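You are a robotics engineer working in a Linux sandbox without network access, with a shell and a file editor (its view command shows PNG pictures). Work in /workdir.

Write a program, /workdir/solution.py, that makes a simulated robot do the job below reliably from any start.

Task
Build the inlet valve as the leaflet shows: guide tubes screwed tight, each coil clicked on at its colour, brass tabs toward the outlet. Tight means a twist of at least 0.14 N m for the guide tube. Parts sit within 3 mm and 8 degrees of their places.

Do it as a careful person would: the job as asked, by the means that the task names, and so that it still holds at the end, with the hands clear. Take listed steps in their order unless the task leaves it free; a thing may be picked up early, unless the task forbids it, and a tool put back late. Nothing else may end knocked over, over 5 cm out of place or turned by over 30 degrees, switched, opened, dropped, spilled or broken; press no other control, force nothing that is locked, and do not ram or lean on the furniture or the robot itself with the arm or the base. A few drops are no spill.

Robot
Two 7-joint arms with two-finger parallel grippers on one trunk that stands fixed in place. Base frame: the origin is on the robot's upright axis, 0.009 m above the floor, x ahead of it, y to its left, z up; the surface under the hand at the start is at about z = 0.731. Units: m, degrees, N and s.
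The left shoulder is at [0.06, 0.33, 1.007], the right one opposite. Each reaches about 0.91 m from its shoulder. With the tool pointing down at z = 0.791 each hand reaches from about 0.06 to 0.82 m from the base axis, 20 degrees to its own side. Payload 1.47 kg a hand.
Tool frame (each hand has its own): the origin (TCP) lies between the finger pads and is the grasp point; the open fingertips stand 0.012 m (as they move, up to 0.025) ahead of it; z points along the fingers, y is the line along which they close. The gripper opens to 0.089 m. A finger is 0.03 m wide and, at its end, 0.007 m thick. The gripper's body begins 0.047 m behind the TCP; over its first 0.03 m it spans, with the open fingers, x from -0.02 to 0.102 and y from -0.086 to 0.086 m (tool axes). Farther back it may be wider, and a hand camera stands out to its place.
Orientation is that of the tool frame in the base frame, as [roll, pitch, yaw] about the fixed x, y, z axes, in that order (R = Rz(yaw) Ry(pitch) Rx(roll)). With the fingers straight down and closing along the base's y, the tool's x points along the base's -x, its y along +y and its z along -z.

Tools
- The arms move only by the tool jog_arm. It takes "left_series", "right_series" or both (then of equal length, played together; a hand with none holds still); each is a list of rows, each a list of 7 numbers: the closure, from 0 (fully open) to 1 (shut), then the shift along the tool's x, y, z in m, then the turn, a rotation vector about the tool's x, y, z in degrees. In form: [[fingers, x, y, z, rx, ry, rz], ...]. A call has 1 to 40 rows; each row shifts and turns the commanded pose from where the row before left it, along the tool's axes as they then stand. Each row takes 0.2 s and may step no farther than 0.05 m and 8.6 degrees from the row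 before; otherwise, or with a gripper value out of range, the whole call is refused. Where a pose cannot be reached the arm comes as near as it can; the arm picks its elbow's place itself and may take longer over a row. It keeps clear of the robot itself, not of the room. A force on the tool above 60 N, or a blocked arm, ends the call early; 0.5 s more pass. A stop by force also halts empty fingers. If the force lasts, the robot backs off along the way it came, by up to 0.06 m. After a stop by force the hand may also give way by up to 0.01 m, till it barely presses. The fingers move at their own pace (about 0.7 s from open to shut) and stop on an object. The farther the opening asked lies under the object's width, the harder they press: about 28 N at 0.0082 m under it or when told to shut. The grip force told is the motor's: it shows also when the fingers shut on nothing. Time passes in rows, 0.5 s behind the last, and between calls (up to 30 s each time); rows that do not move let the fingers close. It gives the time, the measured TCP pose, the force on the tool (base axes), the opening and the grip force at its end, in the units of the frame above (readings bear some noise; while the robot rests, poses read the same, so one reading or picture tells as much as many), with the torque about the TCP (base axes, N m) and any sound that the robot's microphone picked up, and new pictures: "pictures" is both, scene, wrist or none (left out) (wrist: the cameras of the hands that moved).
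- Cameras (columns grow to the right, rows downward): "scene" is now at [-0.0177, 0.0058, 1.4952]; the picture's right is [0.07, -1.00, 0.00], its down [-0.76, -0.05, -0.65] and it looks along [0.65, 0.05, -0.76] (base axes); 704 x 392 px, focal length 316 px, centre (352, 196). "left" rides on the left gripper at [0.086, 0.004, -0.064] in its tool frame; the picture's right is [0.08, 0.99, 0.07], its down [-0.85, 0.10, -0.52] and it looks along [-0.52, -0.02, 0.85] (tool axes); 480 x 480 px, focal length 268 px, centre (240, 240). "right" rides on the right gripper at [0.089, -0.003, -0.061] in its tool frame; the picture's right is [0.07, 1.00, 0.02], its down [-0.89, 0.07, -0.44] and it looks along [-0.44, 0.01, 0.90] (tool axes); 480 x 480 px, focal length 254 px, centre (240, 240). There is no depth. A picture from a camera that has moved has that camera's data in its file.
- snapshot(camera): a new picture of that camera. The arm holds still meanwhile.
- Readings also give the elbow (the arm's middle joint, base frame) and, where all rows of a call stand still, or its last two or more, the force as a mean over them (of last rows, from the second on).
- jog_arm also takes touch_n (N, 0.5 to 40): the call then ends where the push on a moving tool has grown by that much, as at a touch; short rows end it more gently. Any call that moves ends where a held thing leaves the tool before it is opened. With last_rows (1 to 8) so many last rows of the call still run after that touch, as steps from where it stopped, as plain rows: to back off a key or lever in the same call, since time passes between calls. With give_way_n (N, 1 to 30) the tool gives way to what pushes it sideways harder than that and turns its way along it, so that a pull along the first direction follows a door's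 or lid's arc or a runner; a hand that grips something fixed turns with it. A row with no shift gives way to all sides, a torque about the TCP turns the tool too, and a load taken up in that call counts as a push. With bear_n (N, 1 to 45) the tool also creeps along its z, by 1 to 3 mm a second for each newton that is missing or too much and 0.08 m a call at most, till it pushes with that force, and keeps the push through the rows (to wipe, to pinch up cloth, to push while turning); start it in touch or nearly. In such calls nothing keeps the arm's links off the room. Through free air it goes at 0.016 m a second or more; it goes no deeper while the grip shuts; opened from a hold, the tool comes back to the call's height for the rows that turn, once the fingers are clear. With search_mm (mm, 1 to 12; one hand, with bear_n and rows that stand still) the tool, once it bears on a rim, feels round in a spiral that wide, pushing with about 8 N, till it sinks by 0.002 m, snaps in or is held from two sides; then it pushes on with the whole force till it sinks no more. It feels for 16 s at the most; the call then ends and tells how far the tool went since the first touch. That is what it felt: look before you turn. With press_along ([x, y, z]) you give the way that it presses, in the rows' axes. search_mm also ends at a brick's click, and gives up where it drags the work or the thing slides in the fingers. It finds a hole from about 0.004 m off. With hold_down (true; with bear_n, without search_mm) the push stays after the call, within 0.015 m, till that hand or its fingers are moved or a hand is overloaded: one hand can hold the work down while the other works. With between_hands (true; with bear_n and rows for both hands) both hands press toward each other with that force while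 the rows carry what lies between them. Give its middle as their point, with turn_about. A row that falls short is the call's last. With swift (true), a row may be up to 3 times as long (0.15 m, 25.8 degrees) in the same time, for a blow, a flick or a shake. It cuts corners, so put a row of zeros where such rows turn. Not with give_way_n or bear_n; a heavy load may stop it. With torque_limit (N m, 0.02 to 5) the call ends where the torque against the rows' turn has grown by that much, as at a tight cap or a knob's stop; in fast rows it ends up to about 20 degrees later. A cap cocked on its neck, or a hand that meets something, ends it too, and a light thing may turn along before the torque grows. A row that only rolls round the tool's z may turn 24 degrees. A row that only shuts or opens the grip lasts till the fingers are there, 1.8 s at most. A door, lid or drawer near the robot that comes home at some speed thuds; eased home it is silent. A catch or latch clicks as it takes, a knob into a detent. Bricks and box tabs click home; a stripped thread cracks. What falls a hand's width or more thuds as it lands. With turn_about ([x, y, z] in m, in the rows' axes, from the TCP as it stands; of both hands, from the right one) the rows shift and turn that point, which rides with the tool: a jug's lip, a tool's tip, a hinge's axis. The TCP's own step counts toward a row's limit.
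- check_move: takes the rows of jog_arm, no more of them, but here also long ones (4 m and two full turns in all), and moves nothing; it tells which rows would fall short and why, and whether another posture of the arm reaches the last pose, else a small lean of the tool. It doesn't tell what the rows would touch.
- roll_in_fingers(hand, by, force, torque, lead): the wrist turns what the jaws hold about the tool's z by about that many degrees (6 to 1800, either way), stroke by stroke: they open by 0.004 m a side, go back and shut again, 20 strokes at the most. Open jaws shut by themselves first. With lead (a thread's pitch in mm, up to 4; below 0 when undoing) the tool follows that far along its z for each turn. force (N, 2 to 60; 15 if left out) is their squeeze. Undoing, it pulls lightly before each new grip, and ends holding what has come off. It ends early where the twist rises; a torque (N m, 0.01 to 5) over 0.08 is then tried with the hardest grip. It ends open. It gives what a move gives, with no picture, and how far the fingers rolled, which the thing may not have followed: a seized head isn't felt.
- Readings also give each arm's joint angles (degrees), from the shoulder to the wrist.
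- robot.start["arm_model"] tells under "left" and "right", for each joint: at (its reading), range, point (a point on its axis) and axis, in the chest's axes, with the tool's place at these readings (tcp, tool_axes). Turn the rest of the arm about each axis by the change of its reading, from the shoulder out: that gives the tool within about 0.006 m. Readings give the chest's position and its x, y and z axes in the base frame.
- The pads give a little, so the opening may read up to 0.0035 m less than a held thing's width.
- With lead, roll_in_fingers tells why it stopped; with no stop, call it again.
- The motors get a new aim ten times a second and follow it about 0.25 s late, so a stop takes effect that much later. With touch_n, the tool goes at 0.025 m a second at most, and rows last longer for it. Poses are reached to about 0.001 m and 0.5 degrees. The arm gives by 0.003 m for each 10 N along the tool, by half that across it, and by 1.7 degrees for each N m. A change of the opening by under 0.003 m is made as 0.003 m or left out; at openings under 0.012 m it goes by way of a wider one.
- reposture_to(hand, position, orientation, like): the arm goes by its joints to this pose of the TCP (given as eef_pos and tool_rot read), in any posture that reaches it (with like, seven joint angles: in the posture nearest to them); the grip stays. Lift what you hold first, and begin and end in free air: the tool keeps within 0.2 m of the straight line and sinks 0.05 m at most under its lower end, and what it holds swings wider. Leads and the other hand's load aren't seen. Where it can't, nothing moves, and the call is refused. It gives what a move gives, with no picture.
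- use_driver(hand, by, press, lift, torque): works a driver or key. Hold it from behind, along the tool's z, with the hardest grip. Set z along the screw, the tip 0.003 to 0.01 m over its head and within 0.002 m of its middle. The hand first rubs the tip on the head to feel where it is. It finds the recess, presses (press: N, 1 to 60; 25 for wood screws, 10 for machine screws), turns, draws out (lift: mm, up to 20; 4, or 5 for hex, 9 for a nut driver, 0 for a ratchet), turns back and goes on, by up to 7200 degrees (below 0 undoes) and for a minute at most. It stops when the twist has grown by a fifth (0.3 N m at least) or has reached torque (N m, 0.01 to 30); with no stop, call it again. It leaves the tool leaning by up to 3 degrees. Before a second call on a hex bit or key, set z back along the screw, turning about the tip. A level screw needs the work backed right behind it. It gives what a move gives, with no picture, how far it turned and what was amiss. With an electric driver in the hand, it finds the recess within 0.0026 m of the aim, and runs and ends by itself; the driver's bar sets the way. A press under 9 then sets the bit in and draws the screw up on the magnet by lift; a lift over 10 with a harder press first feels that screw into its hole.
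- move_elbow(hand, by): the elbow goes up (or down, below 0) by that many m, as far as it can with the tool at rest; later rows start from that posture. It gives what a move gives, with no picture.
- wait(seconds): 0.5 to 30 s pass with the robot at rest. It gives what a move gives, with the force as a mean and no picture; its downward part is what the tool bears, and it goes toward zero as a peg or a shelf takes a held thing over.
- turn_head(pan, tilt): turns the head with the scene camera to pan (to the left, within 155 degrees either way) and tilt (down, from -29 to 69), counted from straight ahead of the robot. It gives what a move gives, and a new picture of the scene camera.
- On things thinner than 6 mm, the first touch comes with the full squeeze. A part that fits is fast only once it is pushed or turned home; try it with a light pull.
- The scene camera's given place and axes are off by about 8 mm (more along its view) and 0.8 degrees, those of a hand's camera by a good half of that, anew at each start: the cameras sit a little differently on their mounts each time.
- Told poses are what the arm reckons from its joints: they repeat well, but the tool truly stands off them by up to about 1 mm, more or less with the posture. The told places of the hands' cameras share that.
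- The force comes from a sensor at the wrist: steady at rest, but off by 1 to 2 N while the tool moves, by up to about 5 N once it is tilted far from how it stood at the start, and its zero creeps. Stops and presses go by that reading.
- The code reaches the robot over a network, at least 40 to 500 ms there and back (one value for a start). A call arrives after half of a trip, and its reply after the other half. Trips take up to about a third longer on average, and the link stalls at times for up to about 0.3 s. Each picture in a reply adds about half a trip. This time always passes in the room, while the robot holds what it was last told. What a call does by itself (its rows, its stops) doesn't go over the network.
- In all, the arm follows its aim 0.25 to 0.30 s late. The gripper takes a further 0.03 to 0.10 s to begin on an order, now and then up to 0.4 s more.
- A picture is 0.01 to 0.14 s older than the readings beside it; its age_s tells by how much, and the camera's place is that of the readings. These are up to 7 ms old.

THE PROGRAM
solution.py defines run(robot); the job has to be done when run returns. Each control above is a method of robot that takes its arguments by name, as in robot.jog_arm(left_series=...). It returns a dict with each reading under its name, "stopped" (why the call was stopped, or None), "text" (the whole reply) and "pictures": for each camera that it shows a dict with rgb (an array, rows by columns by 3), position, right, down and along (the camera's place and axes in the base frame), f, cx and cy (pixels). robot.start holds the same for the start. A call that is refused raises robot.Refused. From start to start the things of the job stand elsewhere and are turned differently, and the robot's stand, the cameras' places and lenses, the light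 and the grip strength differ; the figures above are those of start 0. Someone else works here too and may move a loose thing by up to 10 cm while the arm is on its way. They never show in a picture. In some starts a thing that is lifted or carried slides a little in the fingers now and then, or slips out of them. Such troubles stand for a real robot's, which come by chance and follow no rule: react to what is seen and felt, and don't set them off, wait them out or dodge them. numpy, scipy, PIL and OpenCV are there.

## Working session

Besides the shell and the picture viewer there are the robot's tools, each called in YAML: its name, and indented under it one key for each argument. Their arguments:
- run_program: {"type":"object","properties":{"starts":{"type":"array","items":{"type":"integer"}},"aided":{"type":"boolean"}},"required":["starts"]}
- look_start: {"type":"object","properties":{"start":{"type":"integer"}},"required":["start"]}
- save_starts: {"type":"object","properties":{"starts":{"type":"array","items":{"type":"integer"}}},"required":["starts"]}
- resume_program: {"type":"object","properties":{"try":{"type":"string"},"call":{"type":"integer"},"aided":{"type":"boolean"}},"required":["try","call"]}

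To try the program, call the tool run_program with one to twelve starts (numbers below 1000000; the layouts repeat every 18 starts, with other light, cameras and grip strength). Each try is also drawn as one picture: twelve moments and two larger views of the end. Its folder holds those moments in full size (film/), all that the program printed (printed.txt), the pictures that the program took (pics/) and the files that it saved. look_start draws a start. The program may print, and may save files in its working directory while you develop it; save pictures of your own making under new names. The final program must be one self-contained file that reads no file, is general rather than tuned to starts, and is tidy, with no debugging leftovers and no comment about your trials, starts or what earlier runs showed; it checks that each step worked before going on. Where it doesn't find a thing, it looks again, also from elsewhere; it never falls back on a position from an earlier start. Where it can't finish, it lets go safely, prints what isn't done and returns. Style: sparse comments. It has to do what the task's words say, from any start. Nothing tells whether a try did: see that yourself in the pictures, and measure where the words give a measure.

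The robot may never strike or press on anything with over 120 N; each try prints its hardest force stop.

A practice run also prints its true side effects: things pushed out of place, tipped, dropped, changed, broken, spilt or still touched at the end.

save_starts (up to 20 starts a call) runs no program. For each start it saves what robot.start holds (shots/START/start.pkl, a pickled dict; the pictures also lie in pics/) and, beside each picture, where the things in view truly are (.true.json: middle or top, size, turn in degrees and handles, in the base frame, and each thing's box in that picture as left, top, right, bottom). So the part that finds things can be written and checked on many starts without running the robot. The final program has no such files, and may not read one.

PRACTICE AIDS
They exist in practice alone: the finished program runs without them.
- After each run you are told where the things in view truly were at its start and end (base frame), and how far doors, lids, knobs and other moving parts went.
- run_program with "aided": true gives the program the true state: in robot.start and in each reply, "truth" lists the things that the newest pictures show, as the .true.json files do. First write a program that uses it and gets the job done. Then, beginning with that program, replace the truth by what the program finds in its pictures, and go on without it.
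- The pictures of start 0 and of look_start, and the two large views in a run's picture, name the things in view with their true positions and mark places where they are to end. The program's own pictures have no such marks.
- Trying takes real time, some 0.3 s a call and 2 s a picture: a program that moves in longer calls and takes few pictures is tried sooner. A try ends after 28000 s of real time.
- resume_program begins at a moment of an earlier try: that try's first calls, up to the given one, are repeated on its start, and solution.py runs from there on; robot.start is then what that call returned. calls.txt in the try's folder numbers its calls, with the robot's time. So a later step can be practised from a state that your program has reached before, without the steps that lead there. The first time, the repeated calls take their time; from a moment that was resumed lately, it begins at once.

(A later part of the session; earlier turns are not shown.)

```bash
cd /workdir && cat src/c_see.py
```

```text
# ---- Pictures ----

ON_FLOOR = (5, 5, 0, 0, 0, 10, 0)
SURE, LIKELY = 0.35, 0.24


def sample(image, pixels, method=cv2.INTER_LINEAR):
    if not pixels.size:
        return np.zeros(pixels.shape[:2] + image.shape[2:], image.dtype)
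    if len(pixels) > 30000:
        return np.concatenate([sample(image, half, method) for half in np.array_split(pixels, 2)])
    return cv2.remap(image, np.clip(pixels - 0.5, -9, 9999).astype(np.float32), None, method)


class View:
    def __init__(self, picture, error=np.zeros(6), hand=None):
        self.rgb = picture['rgb']
        self.told = (np.array(picture['position']), np.array([picture[k] for k in ('right', 'down', 'along')]).T)
        self.focal, self.centre = picture['f'], np.array([picture['cx'], picture['cy']])
        self.correct(error)
        self.hand = hand
        self.free = self.clear_of([hand] if hand else [])
        smooth = cv2.GaussianBlur(self.rgb.astype(np.float32), (0, 0), 0.6)
        self.dx, self.dy = (cv2.Sobel(smooth, -1, *order) / 8 for order in ((1, 0), (0, 1)))
        xx, yy, xy = (self.dx ** 2).sum(2), (self.dy ** 2).sum(2), (self.dx * self.dy).sum(2)
        self.grain = max(float(np.sqrt(np.percentile(xx + yy, 40))), 0.5)
        self.slopes = np.dstack([xx - yy, 2 * xy]) * (self.free / (xx + yy + (3 * self.grain) ** 2))[..., None]

    def correct(self, error):
        """error: how the camera sits off its told place, in mm and degrees along its own axes."""
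        eye, axes = self.told
        self.eye, self.axes = eye + axes @ error[:3] * MM, axes @ turn(error[3:6])

    def project(self, points):
        local = (points - self.eye) @ self.axes
        return self.centre + self.focal * local[..., :2] / np.maximum(local[..., 2:], 1e-3)

    def clear_of(self, things):
        mask = np.ones(self.rgb.shape[:2], np.uint8)
        for thing in things:
            for corners in map(thing.world, thing.shape.hulls):
                if ((corners - self.eye) @ self.axes[:, 2] > 0.01).all():
                    cv2.fillConvexPoly(mask, cv2.convexHull(self.project(corners).astype(np.int32)), 0)
        return cv2.erode(mask, np.ones((3, 3))).astype(np.float32)

    @cached_property
    def colours(self):
        rgb = cv2.GaussianBlur(self.rgb.astype(np.float32), (0, 0), 0.8) + 8
        light = np.percentile(rgb[::4, ::4], 65, axis=(0, 1))
        r, g, b = np.moveaxis(rgb / np.sqrt(light * light.mean()), 2, 0)
        return {'red': r > 1.5 * np.maximum(g, b), 'blue': (b > 1.35 * r) & (b > 1.1 * g),
                'green': (g > 1.15 * r) & (g > 1.1 * b), 'black': r + g + b < 1.35,
                'grey': (r + g + b < 2.7) & (r < 1.5 * b) & (b < 1.5 * r), '': r > 0}

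    def tint(self, colour):
        return self.colours[colour].astype(np.float32)

    def shows(self, points, others=()):
        pixels = self.project(points)
        seen = (np.abs(pixels - self.centre) < self.centre - 4).all(1) & (sample(self.free, pixels[None])[0] > 0.9)
        for other in others:
            seen &= ~other.hides(points, self.eye)
        return seen

    def outline(self, thing, others=(), most=1000):
        """The thing's unhidden edge points in its own frame, with their normals in the picture."""
        eye = thing.local(self.eye)
        edges = thing.shape.edges_from(eye)
        edges = edges[np.argsort(np.arange(len(edges)) * 0.618 % 1)[:most]]
        edges = edges[~thing.shape.hides(edges[:, :3], eye)]
        if others is not None:
            edges = edges[self.shows(thing.world(edges[:, :3]), others)]
        points = edges[:, :3]
        way = self.project(thing.world(points + 0.1 * edges[:, 3:])) - self.project(thing.world(points))
        return points, way[:, ::-1] * (1, -1) / (norm(way, axis=1, keepdims=True) + 1e-12)

    def match(self, thing, others, reach):
        """For each outline point the likeliest edge along its normal, and how far to trust it."""
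        points, normals = self.outline(thing, others)
        pixels, steps = self.project(thing.world(points)), np.arange(-reach - 1, reach + 1.01, 0.5)
        path = pixels[:, None] + normals[:, None] * steps[:, None]
        dx, dy = sample(self.dx, path, cv2.INTER_CUBIC), sample(self.dy, path, cv2.INTER_CUBIC)
        nx, ny = normals[:, :1, None], normals[:, 1:, None]
        across, along = norm(dx * nx + dy * ny, axis=2), norm(dx * ny - dy * nx, axis=2)
        before, middle, after = across[:, :-2], across[:, 1:-1], across[:, 2:]
        trust = middle ** 2 / (middle ** 2 + 9 * along[:, 1:-1] ** 2 + (3 * self.grain) ** 2)
        trust *= (middle >= before) & (middle > after)
        best = np.arange(len(path)), (trust * middle ** 0.3 * np.exp(-(steps[1:-1] / reach) ** 2)).argmax(1)
        bend = np.minimum(before[best] + after[best] - 2 * middle[best], -1e-6)
        offset = steps[1:-1][best[1]] + np.clip(0.25 * (before[best] - after[best]) / bend, -0.5, 0.5)
        return points, normals, pixels + normals * offset[:, None], trust[best]

    def misfit(self, thing, match):
        points, normals, found, _ = match
        return ((self.project(thing.world(points)) - found) * normals).sum(1)

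    def hits(self, thing, others):
        """The thing's outline points, and how clearly the picture has an edge at each."""
        match = self.match(thing, others, 1.5)
        return thing.world(match[0]), match[3] * np.exp(-self.misfit(thing, match) ** 2 / 1.5)


def solve(scene, x, spread, matches, slack):
    """One robust Gauss-Newton step; scene(x) yields a view, a thing and what may hide it."""
    def misfit(values):
        return np.concatenate([view.misfit(thing, match) for (view, thing, _), match in zip(scene(values), matches)])

    free = np.flatnonzero(spread)
    prior, trust = np.array(spread, float)[free] ** -2, np.concatenate([match[3] for match in matches])
    start, step = misfit(x), np.zeros(len(x))
    slope = np.stack([(misfit(x + 0.02 * unit) - start) / 0.02 for unit in np.eye(len(x))[free]], 1)
    for _ in range(8):
        weight = 3 * trust / (1 + ((start + slope @ step[free]) / slack) ** 2) ** 2
        step[free] = -np.linalg.solve(slope.T * weight @ slope + np.diag(prior),
                                      slope.T @ (weight * start) + prior * x[free])
    return x + step


def adjust(scene, x, spread, reaches):
    for reach in reaches:
        matches = [view.match(thing, others, reach) for view, thing, others in scene(x)]
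        x = solve(scene, x, spread, matches, reach / 2)
    return x


def fit(thing, views, others=(), spread=ON_FLOOR, reaches=(3, 2, 1.5), axes=np.eye(3)):
    def scene(x):
        return [(view, thing.moved(x, axes), others) for view in views]

    return thing.moved(adjust(scene, np.zeros(7), spread, reaches), axes)


def support(thing, views, others=()):
    """How well the pictures bear the thing out, from 0 to 1."""
    hits, tints = [np.zeros(10)], [np.ones(1)]
    for view in views:
        hits.append(view.hits(thing, others)[1])
        if thing.colour:
            spots = thing.world(thing.shape.spots)
            tints += list(sample(view.tint(thing.colour), view.project(spots[None, view.shows(spots, others)])))
    return np.concatenate(hits).mean() * min(1, 0.3 + 1.2 * np.concatenate(tints).mean())


def seen_through(thing, views, others):
    """How clearly the edges show that the thing ought to hide."""
    hidden = [np.zeros(1)]
    for view, other in product(views, others):
        points, hits = view.hits(other, [third for third in others if third is not other])
        hidden.append(hits[thing.hides(points, view.eye, skin=1)])
    return np.concatenate(hidden).mean()


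def present(thing, views, others):
    return support(thing, views, others) > max(SURE * thing.shape.contrast, seen_through(thing, views, others))


def guesses(stances, views, places, others):
    """The best place in each tile for each stance, by how the picture's edges run along the outline."""
    model = stances[0]
    masks = [view.clear_of(others) * view.free for view in views]
    slopes = [view.slopes * mask[..., None] for view, mask in zip(views, masks)]
    tints = [view.tint(model.colour) * mask for view, mask in zip(views, masks)]
    nearby = [sample(cv2.dilate(tint, np.ones((25, 25))), view.project(places[:, None] + model.middle))
              for view, tint in zip(views, tints)]
    places = places[np.mean(nearby, (0, 2)) > 0.3]
    cells = np.floor((places - places.min(0, initial=9))[:, :2] / np.clip(2 * model.shape.radius * MM, 0.045, 0.14)) @ (1, 999)
    for cell in np.unique(cells):
        tile = places[cells == cell]
        for stance in stances:
            left = tile
            if model.colour:
                spots = left[:, None] + stance.world(model.shape.spots)
                left = left[np.mean([sample(t, v.project(spots)) for v, t in zip(views, tints)], (0, 2)) > 0.3]
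                if not len(left):
                    continue
            outlines = [view.outline(stance.shifted(left.mean(0)), None, 120) for view in views]
            for count, keep in ((max(24 // len(views), 10), len(left) // 12 + 8), (120, 1)):
                score = 0
                for view, slope, (points, normals) in zip(views, slopes, outlines):
                    nx, ny = normals[:count].T
                    seen = sample(slope, view.project(left[:, None] + stance.world(points[:count])))
                    score += (seen[..., 0] @ (nx * nx - ny * ny) + seen[..., 1] @ (2 * nx * ny)) / max(len(nx), 1)
                left = left[np.argsort(-score)[:keep]]
            yield score.max(), stance.shifted(left[0])


def find(stances, views, places, others=(), spread=ON_FLOOR):
    """The best fit and its support. A stance is the thing as it would stand on the origin."""
    def merit(thing):
        score = support(thing, views, others)
        if thing.shape is COIL:  # only the tabs tell its faces apart
            return 0.7 * score + 0.3 * support(replace(thing, shape=COIL_TABS), views, others)
        return score

    ranked = sorted(guesses(stances, views, places, others), key=lambda guess: -guess[0])
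    fits = [fit(thing, views, others, spread, (4, 3, 2, 1.5)) for _, thing in ranked[:5]]
    return max([(None, 0), *((thing, merit(thing)) for thing in fits)], key=lambda pair: pair[1])


def headings(thing, step):
    return [replace(thing, pos=turn(UP * yaw) @ thing.pos, axes=turn(UP * yaw) @ thing.axes)
            for yaw in np.arange(0, 360 if thing.fallen else thing.shape.period or 1, step)]


def find_askew(near, rise, views, others=()):
    """The thing leaning on something, close to where and how it was expected, and raised by so many mm."""
    leans = [np.zeros(3), *(turn(UP * yaw) @ (tilt, 0, 0) for tilt in (12, 25) for yaw in range(0, 360, 36))]
    stances = [turned.resting(turn(lean)) for turned in headings(near, 15) for lean in leans]
    below = near.pos - near.resting().pos
    places = np.vstack([disc(below + UP * z * MM, 0.01, 0.0013) for z in np.arange(*rise, 1.5)])
    return find(stances, views, places, others, (3, 3, 3, 8, 8, 8, 0))
```

```bash
cd /workdir && cat src/d_arm.py src/e_bench.py
```

```text
# ---- Arms ----

STRETCH_LIMIT, ROLL_LIMIT, CROSSING_LIMIT = 0.637, 150, 0.16
LEAN_LIMIT, OUTWARD_LEAN_LIMIT = 35, 55


@dataclass
class Pose:
    """A tool pose: the heading of the camera's side, not wrapped, and the lean off straight down."""
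    pos: np.ndarray
    psi: float
    lean: np.ndarray = field(default_factory=lambda: np.zeros(3))

    @property
    def axes(self):
        return turn(self.lean) @ turn(UP * self.psi) * (1, -1, -1)

    def shifted(self, shift):
        return Pose(self.pos + shift, self.psi, self.lean)

    def at_height(self, z):
        return Pose(level(self.pos, z), self.psi, self.lean)

    def straightened(self, most):
        return Pose(self.pos, self.psi, self.lean * most / max(norm(self.lean), most))

    def swung(self, angle, pivot):
        swing = turn(UP * angle)
        return Pose(pivot + swing @ (self.pos - pivot), self.psi + angle, swing @ self.lean)

    def likeness(self, other):
        return np.exp(-(norm(self.pos - other.pos) / 0.01) ** 2 - (wrap(self.psi - other.psi) / 30) ** 2)

    def toward(self, other, share):
        return Pose(self.pos + (other.pos - self.pos) * share, self.psi + (other.psi - self.psi) * share,
                    self.lean + (other.lean - self.lean) * share)


class Arm:
    def __init__(self, robot, name):
        self.robot, self.name, self.side = robot, name, 1 if name == 'left' else -1
        start = robot.start
        self.shoulder = start['chest position'] + np.array(start['arm_model'][name]['point'][0]) @ start['chest axes']
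        self.home = Pose(np.array([0.54, self.side * 0.33, 0.96]), self.side * 15)
        self.camera_error, self.offset = np.zeros(6), np.zeros(3)
        self.opening, self.heard, self.zero = FULL_OPENING, '', np.zeros((2, 3))
        self.read(start)
        self.aim = self.pose

    def read(self, reply):
        def reading(key):
            return np.array(reply[f'{self.name}_{key}'])

        self.reply, self.stopped = reply, reply.get('stopped') or ''
        self.heard += str(reply.get('heard', ''))
        self.joints, self.width, self.grip = reading('joint angles'), reading('grip_width'), reading('grasp_force')
        self.elbow = reading('elbow')
        self.force, self.torque = [reading('contact_force'), reading('torque')] - self.zero
        axes = Rotation.from_euler('xyz', reading('tool_rot'), degrees=True).as_matrix()
        self.pose = self.pose_of(reading('eef_pos') + self.offset, axes, self.side * self.joints[6])

    def tare(self):
        self.zero = self.zero + [self.force, self.torque]

    def twist(self, pivot):
        return (self.torque + np.cross(self.pose.pos - pivot, self.force))[2]

    def bearing(self, point):
        return heading(point - self.shoulder)

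    def pose_of(self, pos, axes, roll=0):
        hinge, near = np.cross(axes[:, 2], UP), self.bearing(pos) + roll
        lean = hinge / max(norm(hinge), 1e-9) * np.degrees(np.arctan2(norm(hinge), -axes[2, 2]))
        return Pose(pos, near + wrap(heading(turn(-lean) @ axes[:, 0]) - near), lean)

    def roll(self, pose):
        return pose.psi - self.bearing(pose.pos)

    def stretch(self, pose):
        """From the shoulder to the wrist, which lies behind and beside the tool."""
        down = pose.axes[:, 2]
        way = pose.pos - 0.247 * down - self.shoulder
        return np.hypot(way @ down, norm(np.cross(way, down)) - 0.076)

    def reaches(self, pose):
        roll = abs(self.roll(pose))
        outward = roll < 45 and abs(wrap(heading(pose.axes[:, 2]) - self.bearing(pose.pos))) < 35
        return (roll <= ROLL_LIMIT and norm(pose.lean) < (OUTWARD_LEAN_LIMIT if outward else LEAN_LIMIT) + 1
                and 0.28 <= self.stretch(pose) <= STRETCH_LIMIT and self.side * pose.pos[1] >= -CROSSING_LIMIT)

    def drawn_in(self, pose):
        while self.stretch(pose) > STRETCH_LIMIT:
            pose = pose.shifted(turn(UP * self.bearing(pose.pos)) @ (-0.002, 0, 0))
        return pose

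    def jog(self, *targets, opening=None, rest=0, step=0.04, swing=8, **options):
        """Goes through the targets; False if it was stopped on the way."""
        if opening is not None:
            self.opening = float(np.clip(opening, 0, FULL_OPENING))
        path = [self.aim]
        for target in targets:
            last = path[-1]
            turned = abs(target.psi - last.psi) + norm(target.lean - last.lean)
            count = int(max(norm(target.pos - last.pos) / step, turned / swing)) + 1
            path += [last.toward(target, (i + 1) / count) for i in range(count)]
        path += path[-1:] * max(rest, not targets)
        pictures = options.pop('pictures', None)
        while len(path) > 1:
            rows = [[1 - self.opening / FULL_OPENING, *((b.pos - a.pos) @ a.axes).tolist(),
                     *turn_vector(a.axes.T @ b.axes).tolist()] for a, b in zip(path, path[1:41])]
            path = path[len(rows):]
            if pictures and len(path) == 1:
                options['pictures'] = pictures
            self.read(self.robot.jog_arm(**{f'{self.name}_series': rows}, **options))
            self.aim = self.pose if self.stopped else path[0]
            if self.stopped:
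                return False
        return True

    def go(self, *targets, within=0.0015, **options):
        """Moves through free air and settles at the last target."""
        goal = targets[-1]
        for _ in range(3):
            if not self.jog(*targets, rest=4, **options):
                raise Setback(self.stopped)
            off, askew = np.abs(self.pose.pos - goal.pos).max(), norm(turn_vector(goal.axes.T @ self.pose.axes))
            if off < within and askew < 0.7:
                return
            self.aim, targets = self.pose if askew >= 0.7 else replace(goal, pos=self.pose.pos), [goal]
        if off > 0.004 or askew > 2:
            raise Setback(f'the {self.name} arm falls short')

    def feel(self, z, force, step=0.001, **options):
        """Straight up or down to that height; True if it met something."""
        goal = self.aim.at_height(z)
        if self.jog(goal, step=step, touch_n=force, **options):
            return False
        if 'force' not in self.stopped:
            raise Setback(self.stopped)
        self.aim = goal.at_height(self.pose.pos[2])
        return True

    def travel(self, goal, height, **options):
        over = [self.drawn_in(pose.at_height(max(height, pose.pos[2])).straightened(30)) for pose in (self.aim, goal)]
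        self.tuck_elbow()
        self.go(*over, goal, **options)

    def tuck_elbow(self):
        """The elbow drifts sideways as the wrist rolls; this brings it back over the line to the tool."""
        outward = self.side * (self.elbow - self.shoulder) @ turn(UP * self.bearing(self.pose.pos))[:, 1]
        if not -0.1 < outward < 0.04 and norm(self.pose.lean) < LEAN_LIMIT - 1:
            with suppress(self.robot.Refused):
                self.read(self.robot.move_elbow(hand=self.name, by=0.15))
                self.aim = self.pose

    def unfold(self, goal):
        """To the goal by the joints, with the elbow up."""
        like = [-self.side * self.bearing(goal.pos), 10, 0, 110, 0, 60, self.side * self.roll(goal)]
        angles = Rotation.from_matrix(goal.axes).as_euler('xyz', degrees=True)
        with suppress(self.robot.Refused):
            self.read(self.robot.reposture_to(hand=self.name, position=goal.pos.tolist(),
                                              orientation=angles.tolist(), like=[float(a) for a in like]))
            self.aim = self.pose

    def view(self):
        """The hand camera's picture; the arm must be at rest."""
        pictures = self.reply.pop('pictures', None) or self.robot.snapshot(camera=self.name)['pictures']
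        picture = dict(pictures[self.name], position=pictures[self.name]['position'] + self.offset)
        return View(picture, self.camera_error, Thing(fingers(self.width), self.pose.pos, self.pose.axes))


# ---- What stands where ----

HALF_WIDTH = 0.57  # free of walls on either side of the valve


class Bench:
    def __init__(self, valve):
        self.valve, self.middle, self.table = valve, *valve.pos[1:]
        self.hot_side, self.spilt = 0, False
        self.mounted, self.fastened = [], []  # pairs of a part and a side
        self.loose, self.fixed = [], []

    def seat(self, part, side, valve=None):
        valve, (y, z) = valve or self.valve, part.seat
        z += part.rest * ((part, side) not in self.fastened)
        return replace(valve, shape=part, pos=valve.world((side * TRACK, y, z)),
                       colour=part.colours[side != self.hot_side])

    def to_do(self):
        return [(part, side) for part, side in product(STEPS, SIDES)
                if (part, side) not in (self.fastened if part.rest else self.mounted)]

    def open_sides(self, part):
        return [side for side in SIDES if (part, side) not in self.mounted]

    def assembly(self, valve=None):
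        return [valve or self.valve, *(self.seat(part, side, valve) for part, side in self.mounted)]

    def things(self):
        return self.assembly() + self.loose + self.fixed

    def around(self, point, radius, but=None):
        return [thing for thing in self.things() if thing is not but
                and apart(thing.pos, point) < radius + thing.shape.radius * thing.size * MM]

    def headroom(self):
        return max(self.table + 0.06, *(thing.top for thing in self.assembly() + self.loose))

    def on_floor(self, points):
        points = np.array(points)
        points[..., 2] = self.table
        for thing in [self.valve, *self.loose]:
            if thing.shape.floor:
                inside = (np.abs(thing.local(points)) < thing.shape.floor)[..., :2].all(-1)
                points[..., 2] = np.where(inside, thing.world(UP * thing.shape.floor)[2], points[..., 2])
        return points

    def clearance(self, points, things):
        low = points[points[:, 2] < self.table + 0.02]
        gaps = [(low - self.on_floor(low))[:, 2].min(initial=0.02) + 0.002,
                HALF_WIDTH - np.abs(points[:, 1] - self.middle).max()]
        for thing in things:
            near = points[(points[:, 2] < thing.top + 0.02)
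                          & (apart(points, thing.middle) < 0.05 + thing.shape.radius * MM)]
            gaps.append(thing.distance(near).min(initial=0.02))
        return min(gaps)

    def missing(self, held):
        known, missing = [thing.name for thing in self.things() + held], []
        for shape in (TRAY, COIL, TUBE, FILTER, DIAPHRAGM, PLUNGER):
            for colour in getattr(shape, 'colours', ('', '')):
                thing = Thing(shape, np.zeros(3), size=self.valve.size, colour=colour)
                if thing.name in known:
                    known.remove(thing.name)
                else:
                    missing.append(thing)
        return missing

    def read_labels(self, views):
        warmth = 0
        for view, side in product(views, SIDES):
            spots = self.valve.world([(side * TRACK + x, y, PLATE) for x in range(-18, 19, 3) for y in (-64, -56)])
            pixels = view.project(spots[None, view.shows(spots, [self.valve])])
            warmth += side * sample(view.tint('red') - view.tint('blue'), pixels).sum()
        if abs(warmth) < 10:
            raise Setback('the HOT and COLD labels cannot be told apart')
        self.hot_side = int(np.sign(warmth))

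    def track_valve(self, views, hiding=()):
        """Refits the valve with what is on it; False if it is not where it was."""
        def scene(x):
            whole = self.assembly(self.valve.moved(x))
            return [(view, thing, [*hiding, *(other for other in whole if other is not thing)])
                    for view in views for thing in whole if thing.shape in (VALVE, TUBE)]

        valve = self.valve.moved(adjust(scene, np.zeros(7), (5, 5, 0.3, 0, 0, 5, 0), (6, 4, 2, 1.5)))
        if support(valve, views, [*hiding, *self.assembly(valve)[1:]]) < SURE:
            return False
        self.valve.become(valve)
        return True

    def refind_valve(self, views):
        stances = headings(replace(self.valve, pos=np.zeros(3)), 3)
        valve, score = find(stances, views, disc(self.valve.pos, 0.13, 0.0025))
        if score >= LIKELY:
            self.valve.become(valve)
            self.track_valve(views)

    def confirm(self, thing, views, spread=ON_FLOOR):
        """Refits a loose thing, or forgets it if it is not there."""
        others = self.around(thing.pos, 0.1, thing)
        seen = fit(thing, views, others, spread)
        if support(seen, views, others) < LIKELY * (thing.shape.contrast if thing.fallen else 1):
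            self.loose.remove(thing)
            return False
        thing.become(seen)
        return True

    def sits(self, part, side, views):
        seat = self.seat(part, side)
        others = [thing for thing in self.assembly() if norm(thing.pos - seat.pos) > 0]
        seen = fit(seat, views, others, (2, 2, 0.5, 0, 0, 5, 0))
        return (present(seen, views, others) and norm(seen.pos - seat.pos) < 0.0026
                and norm(turn_vector(seen.axes.T @ seat.axes)) < 5)

    def find_tray(self, model, views, centre, radius):
        others, places = self.around(centre, radius + 0.1), disc(level(centre, self.table), radius, 0.003)
        for other in others:
            if other.shape.floor:
                places = places[apart(places, other.pos) > 0.15]
        return find(headings(model, 2), views, places, others)

    def find_part(self, model, views, centre, radius):
        others = self.around(centre, radius + 0.1)
        for tray in others:
            if model.shape is PLUNGER and tray.shape is TRAY:
                thing = fit(model.shifted(tray.world((0, HOLDER, TRAY_FLOOR))), views, others, (0.5, 0.5, 0, 0, 0, 0, 0))
                if all(apart(other.pos, thing.pos) > 0.005 for other in others) and present(thing, views, others):
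                    return thing, 1
        places = self.on_floor(disc(centre, radius, 0.0013))
        for other in others:
            places = places[other.distance(places + UP * 0.006) > 0.004]
        found = [find(headings(model, 10), views, places, others)]
        if self.spilt or found[0][1] >= 0.6 * SURE:
            stances = [stance for spin, tilt in model.shape.falls
                       for stance in headings(model.spun(spin).resting(turn((0, tilt, 0))), 12)]
            found.append(find(stances, views, places[::2], others, (5, 5, 0.3, 1, 1, 10, 0)))
        for near in [thing for thing, score in found if self.spilt and score > 0.15]:
            thing, score = find_askew(near, (-4, 9), views, others)
            found.append((thing, score - 0.08))
        thing, score = max(found, key=lambda pair: pair[1])
        if thing and thing.shape is PLUNGER and thing.axes[:, 2] @ (-1, 0, 5) < 0:  # both ends are alike
            thing = replace(thing, pos=thing.world(UP * PLUNGER.height), axes=thing.axes * (1, -1, -1))
        return thing, score + 0.05 * bool(thing and thing.fallen)

    def refind_part(self, thing, views):
        self.loose.remove(thing)
        seen, score = self.find_part(replace(thing, pos=np.zeros(3), axes=np.eye(3)), views, thing.middle, 0.04)
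        if score < SURE * thing.shape.contrast:
            raise Setback(f'the {thing.name} is not where it was')
        self.loose.append(seen)
        return seen

    def account_for(self, model, views, centre, radius):
        """Looks for a missing thing on the bench, then in and on the seats that are next."""
        thing, score = (self.find_tray if model.shape is TRAY else self.find_part)(model, views, centre, radius)
        if score >= SURE:
            self.loose.append(thing)
            return True
        part = self.to_do()[0][0]
        sides = [side for side in self.open_sides(part) if self.seat(part, side).name == model.name
                 and apart(self.seat(part, side).pos, centre) < radius]
        for side in sides:
            if self.sits(part, side, views):
                self.mounted.append((part, side))
                return True
        for side in sides:
            thing, _ = find_askew(self.seat(part, side), (0, part.entry + 2), views)
            if thing and present(thing, views, self.assembly()) and support(thing, views, self.assembly()) >= SURE:
                self.loose.append(thing)
                return True
        return False

    def take_stock(self, views, centre, held, radius=0.14):
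        def in_sight(thing):
            others = self.around(thing.pos, 0.1, thing)
            return sum(view.shows(thing.world(thing.shape.edges[:, :3]), others).mean() for view in views) > 1.3

        for thing in list(filter(in_sight, self.loose)):
            self.confirm(thing, views)
        if apart(self.valve.pos, centre) < radius and not self.track_valve(views):
            self.refind_valve(views)
        absent = set()
        for model in self.missing(held):
            if model.name in absent or not self.account_for(model, views, centre, radius):
                absent.add(model.name)
```

```bash
cd /workdir && cat src/f_plan.py
```

```text
# ---- Choosing the arm and the grip ----

JAW_ROOM = 0.011
TILTS = (0, 6, -6, 12, -12, 18, -18, 24, -24)


@dataclass(frozen=True)
class Grip:
    spin: float  # about the part's axis
    tilt: float  # about the line along which the jaws close
    hold: float  # the point on the part's axis that the fingers aim at, in mm
    bite: float  # how far the fingertips pass that point
    width: float  # of the part there, in mm
    aside: float = 0  # how far their middle lies off that point, toward the camera
    across: float = 0  # and along the line of the jaws
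    scant: float = 0  # how much less of the part it takes than the best grip
    twist: float = 0  # a last turn about the fingers

    @property
    def axes(self):
        return turn(UP * self.spin) * (1, -1, -1) @ turn((0, self.tilt, 0)) @ turn(UP * self.twist)

    def spanning(self, thing, corners):
        span = (corners - UP * self.hold) @ self.axes[:, 1]
        return replace(self, width=np.ptp(span), across=(span.min() + span.max()) / 2 * thing.size * MM)

    def opening(self, thing):
        return round(self.width * thing.size * MM, 4)

    def on(self, thing):
        axes = thing.axes @ self.axes
        offset = (self.aside, self.across, self.bite - fingertip(self.opening(thing)))
        return thing.world(UP * self.hold) + axes @ offset, axes


@dataclass
class Way:
    """One way for an arm to hold a part where it stands or is to stand."""
    arm: Arm
    grip: Grip
    spin: float = 0  # a turn that leaves the part looking the same
    cost: float = 0

    def pose(self, thing):
        return self.arm.pose_of(*self.grip.on(thing.spun(self.spin)))


@dataclass
class Move:
    thing: Thing = None
    take: Way = None
    target: Thing = None
    spin: float = 0  # of the target, as in a way
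    cost: float = np.inf
    side: int = 0  # of the valve, if the target is a seat

    def __bool__(self):
        return self.thing is not None

    def __lt__(self, other):
        return self.cost < other.cost


def top_grip(spin, tilt, hold, width, higher=0):
    return Grip(spin, tilt, hold + higher, -0.016 * abs(np.tan(np.radians(tilt))), width, scant=higher * MM)


def top_grips(part):
    return [top_grip(spin, tilt, part.hold, part.width, higher)
            for spin, tilt, higher in product(part.spins, TILTS, (0, 3)) if abs(tilt) + 4 * higher <= 24]


def edge_grips(part):
    return [replace(grip, aside=side * 0.011, scant=grip.scant + 0.01)
            for grip, side in product(top_grips(part), SIDES) if grip.tilt % 12 == 0]


def side_grips(thing, leans, sides=(1,)):
    """Grips across a fallen part, with the hand leaning toward its top and reaching just past its axis."""
    part, upturned = thing.shape, thing.tilt > 150
    spin, hold = (0, 0) if upturned else (heading(thing.axes[2]), part.waist)
    spin = 90 * round(spin / 90) if part is COIL else spin
    for spin, lean, side, depth in product((90, 270) if upturned else [spin], leans, sides, (0.004, 0.006, 0.009)):
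        cos, sin = turn(UP * (thing.tilt - lean))[:2, 0]
        aside = max(0.016 - depth / max(cos, 0.01), -0.013)
        bite = (depth - (0.016 - aside) * max(cos, 0)) / max(sin, 0.5)
        grip = Grip(spin + 90 * (1 - side), side * (lean - thing.tilt), hold, bite, 0, side * aside, scant=0.009 - depth)
        yield grip.spanning(thing, part.corners[part.corners[:, 2] > hold])


def cramped_grips(thing):
    """Grips straight down on a fallen part from any side, for where it lies close to something."""
    part, height = thing.shape, thing.resting().middle[2]
    for twist, aside in product(range(0, 360, 30), (0, -0.006, 0.006, -0.012, 0.012)):
        yield Grip(heading(thing.axes[2]), -thing.tilt, part.height / 2, height - 0.0015, 0, aside,
                   scant=abs(aside) / 4 + 0.004 * bool(twist % 90), twist=twist).spanning(thing, part.corners)


NUT_GRIPS = [top_grip(0, tilt, 3, 46) for tilt in TILTS]
COIL_PUSHES = [Grip(spin, tilt, COIL.height, 0, 20.5, 0.014 * np.sign(tilt)) for spin, tilt in product(COIL.spins, TILTS)]


def link(thing, takes, target, gives):
    """The cheapest move that keeps one arm and grip."""
    return min((Move(thing, takes[key], target, gives[key].spin, takes[key].cost + gives[key].cost)
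                for key in takes if key in gives), default=Move())


class Planner:
    def __init__(self, bench, arms):
        self.bench, self.arms = bench, arms
        self.blocked = []  # poses that the fingers could not get down to

    def room(self, pose, opening, others):
        return self.bench.clearance(pose.pos + hand_points(opening, opening + JAW_ROOM) @ pose.axes.T, others)

    def ways(self, thing, grips, swing=0):
        """The cheapest way for each arm and grip."""
        part, best = thing.shape, {}
        others = [other for other in self.bench.around(thing.pos, 0.3 if thing.fallen else 0.13)
                  if other.shape not in STEPS or apart(other.pos, thing.pos) > MM]
        for arm, grip, spin in product(self.arms, grips, range(0, 360, part.period or 15)):
            way, opening = Way(arm, grip, spin), grip.opening(thing)
            pose = way.pose(thing)
            passed = [pose.shifted(UP * 0.04), *(pose.swung(angle, thing.pos) for angle in {-swing, 0, swing})]
            if not all(map(arm.reaches, passed)):
                continue
            way.cost = (0.4 * norm(pose.lean) + 30 * abs(pose.axes[2, 1]) + (arm.roll(pose) / 90) ** 2
                        + (2.5 if thing.fallen else 0.5) * grip.scant / MM
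                        + 200 * max(max(map(arm.stretch, passed)) - 0.62, 0)
                        + 15 * sum(pose.likeness(other) for other in self.blocked))
            if (arm, grip) in best and way.cost >= best[arm, grip].cost:
                continue
            way.cost += 2 * max(6 - self.room(pose.shifted(UP * 0.004), opening, others) / MM, 0)
            if way.cost <= best.get((arm, grip), way).cost and self.room(pose, opening, others) > 0.001:
                best[arm, grip] = way
        return best

    def best_way(self, thing, grips, swing=0):
        ways = self.ways(thing, grips, swing).values()
        if not ways:
            raise Setback(f'no way to get at the {thing.name}')
        return min(ways, key=lambda way: way.cost)

    def free_spots(self):
        between = level(np.mean([arm.shoulder for arm in self.arms], 0) + (0.43, 0, 0), self.bench.table)
        spots = self.bench.on_floor(disc(between, 0.12, 0.02))
        room = np.min([thing.distance(spots + UP * 0.005) for thing in self.bench.things()], 0)
        order = np.argsort(apart(spots, between) - 3 * np.minimum(room, 0.07))
        return spots[order][room[order] > 0.04]

    def detour(self, thing, takes, gives):
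        """The first leg of a move by way of a free spot, to change hands or grip."""
        best = Move()
        for spot in self.free_spots()[:12:4]:
            for yaw in range(0, thing.shape.period or 1, 30):
                stop = replace(thing, pos=spot, axes=turn(UP * yaw))
                there = self.ways(stop, dict.fromkeys(grip for _, grip in [*takes, *gives]))
                move = link(thing, takes, stop, there)
                move.cost += thing.shape.stopover + link(stop, there, None, gives).cost
                best = min(best, move)
            if best:
                break
        return best

    def clearing(self, thing):
        """Takes a hemmed-in part to a free spot, or else one that is in its way."""
        for other in sorted(self.bench.loose, key=lambda other: other.distance(thing.middle)):
            if other.shape in STEPS and not other.fallen and other.distance(thing.middle) < 0.05:
                takes = self.ways(other, top_grips(other.shape) + edge_grips(other.shape))
                if move := self.detour(other, takes, takes):
                    return move
        raise Setback(f'no way to get at the {thing.name}')

    def righting(self, thing):
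        """Puts a fallen part on its foot, or else lays it so that it can be stood up."""
        def slanted(lying):
            return self.ways(lying, side_grips(lying, [min(OUTWARD_LEAN_LIMIT, lying.tilt - LEAN_LIMIT)]))

        def moves(ways, rise):
            for way in sorted(ways.values(), key=lambda way: way.cost)[:4]:
                start, opening = way.pose(thing), way.grip.opening(thing)
                swing = turn(-start.axes[:, 1] * rise * (norm(start.lean) + LEAN_LIMIT))
                for spot, roll in product(self.free_spots()[::5], sorted(range(-140, 141, 20), key=abs)):
                    yaw = turn(UP * (way.arm.bearing(spot) + roll - start.psi))
                    target = thing.resting(yaw @ swing).shifted(spot)
                    pose, others = way.pose(target), self.bench.around(spot, 0.3, thing)
                    pose = pose.shifted(UP * max(0.008 - self.room(pose, opening, []), 0))
                    if way.arm.reaches(pose) and self.room(pose, opening, others) > 0.007:
                        yield Move(thing, way, target, way.spin)

        for move in moves(slanted(thing), True):
            return move
        for grips in (side_grips(thing, TILTS, SIDES), cramped_grips(thing)):
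            for move in moves(self.ways(thing, grips), False):
                if slanted(move.target):
                    return move
        return self.clearing(thing)

    def seating(self, part, takes, regrip=False):
        """The next move toward a seat, with an eye on the part that is left for the other seat."""
        seats = {side: self.bench.seat(part, side) for side in self.bench.open_sides(part)}
        gives = {side: self.ways(seats[side], top_grips(part)) for side in seats}
        moves = {(thing, side): replace(link(thing, takes[thing], seats[side], gives[side]), side=side)
                 for thing, side in product(takes, seats) if thing.colour == seats[side].colour}

        def total(pair):
            rest = [move.cost for (thing, side), move in moves.items() if thing is not pair[0] and side != pair[1]]
            return 1.01 * min(moves[pair].cost, 30) + min([30, *rest])

        for thing, side in sorted(moves, key=total):
            move = Move() if regrip else moves[thing, side]
            if move.cost > part.stopover + 2:
                move = min(move, self.detour(thing, takes[thing], gives[side]))
            if move:
                return move
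        for thing in takes:
            if thing in self.bench.loose:
                return self.clearing(thing)
        raise Setback(f'no {part.name} can be brought to its seat')
```

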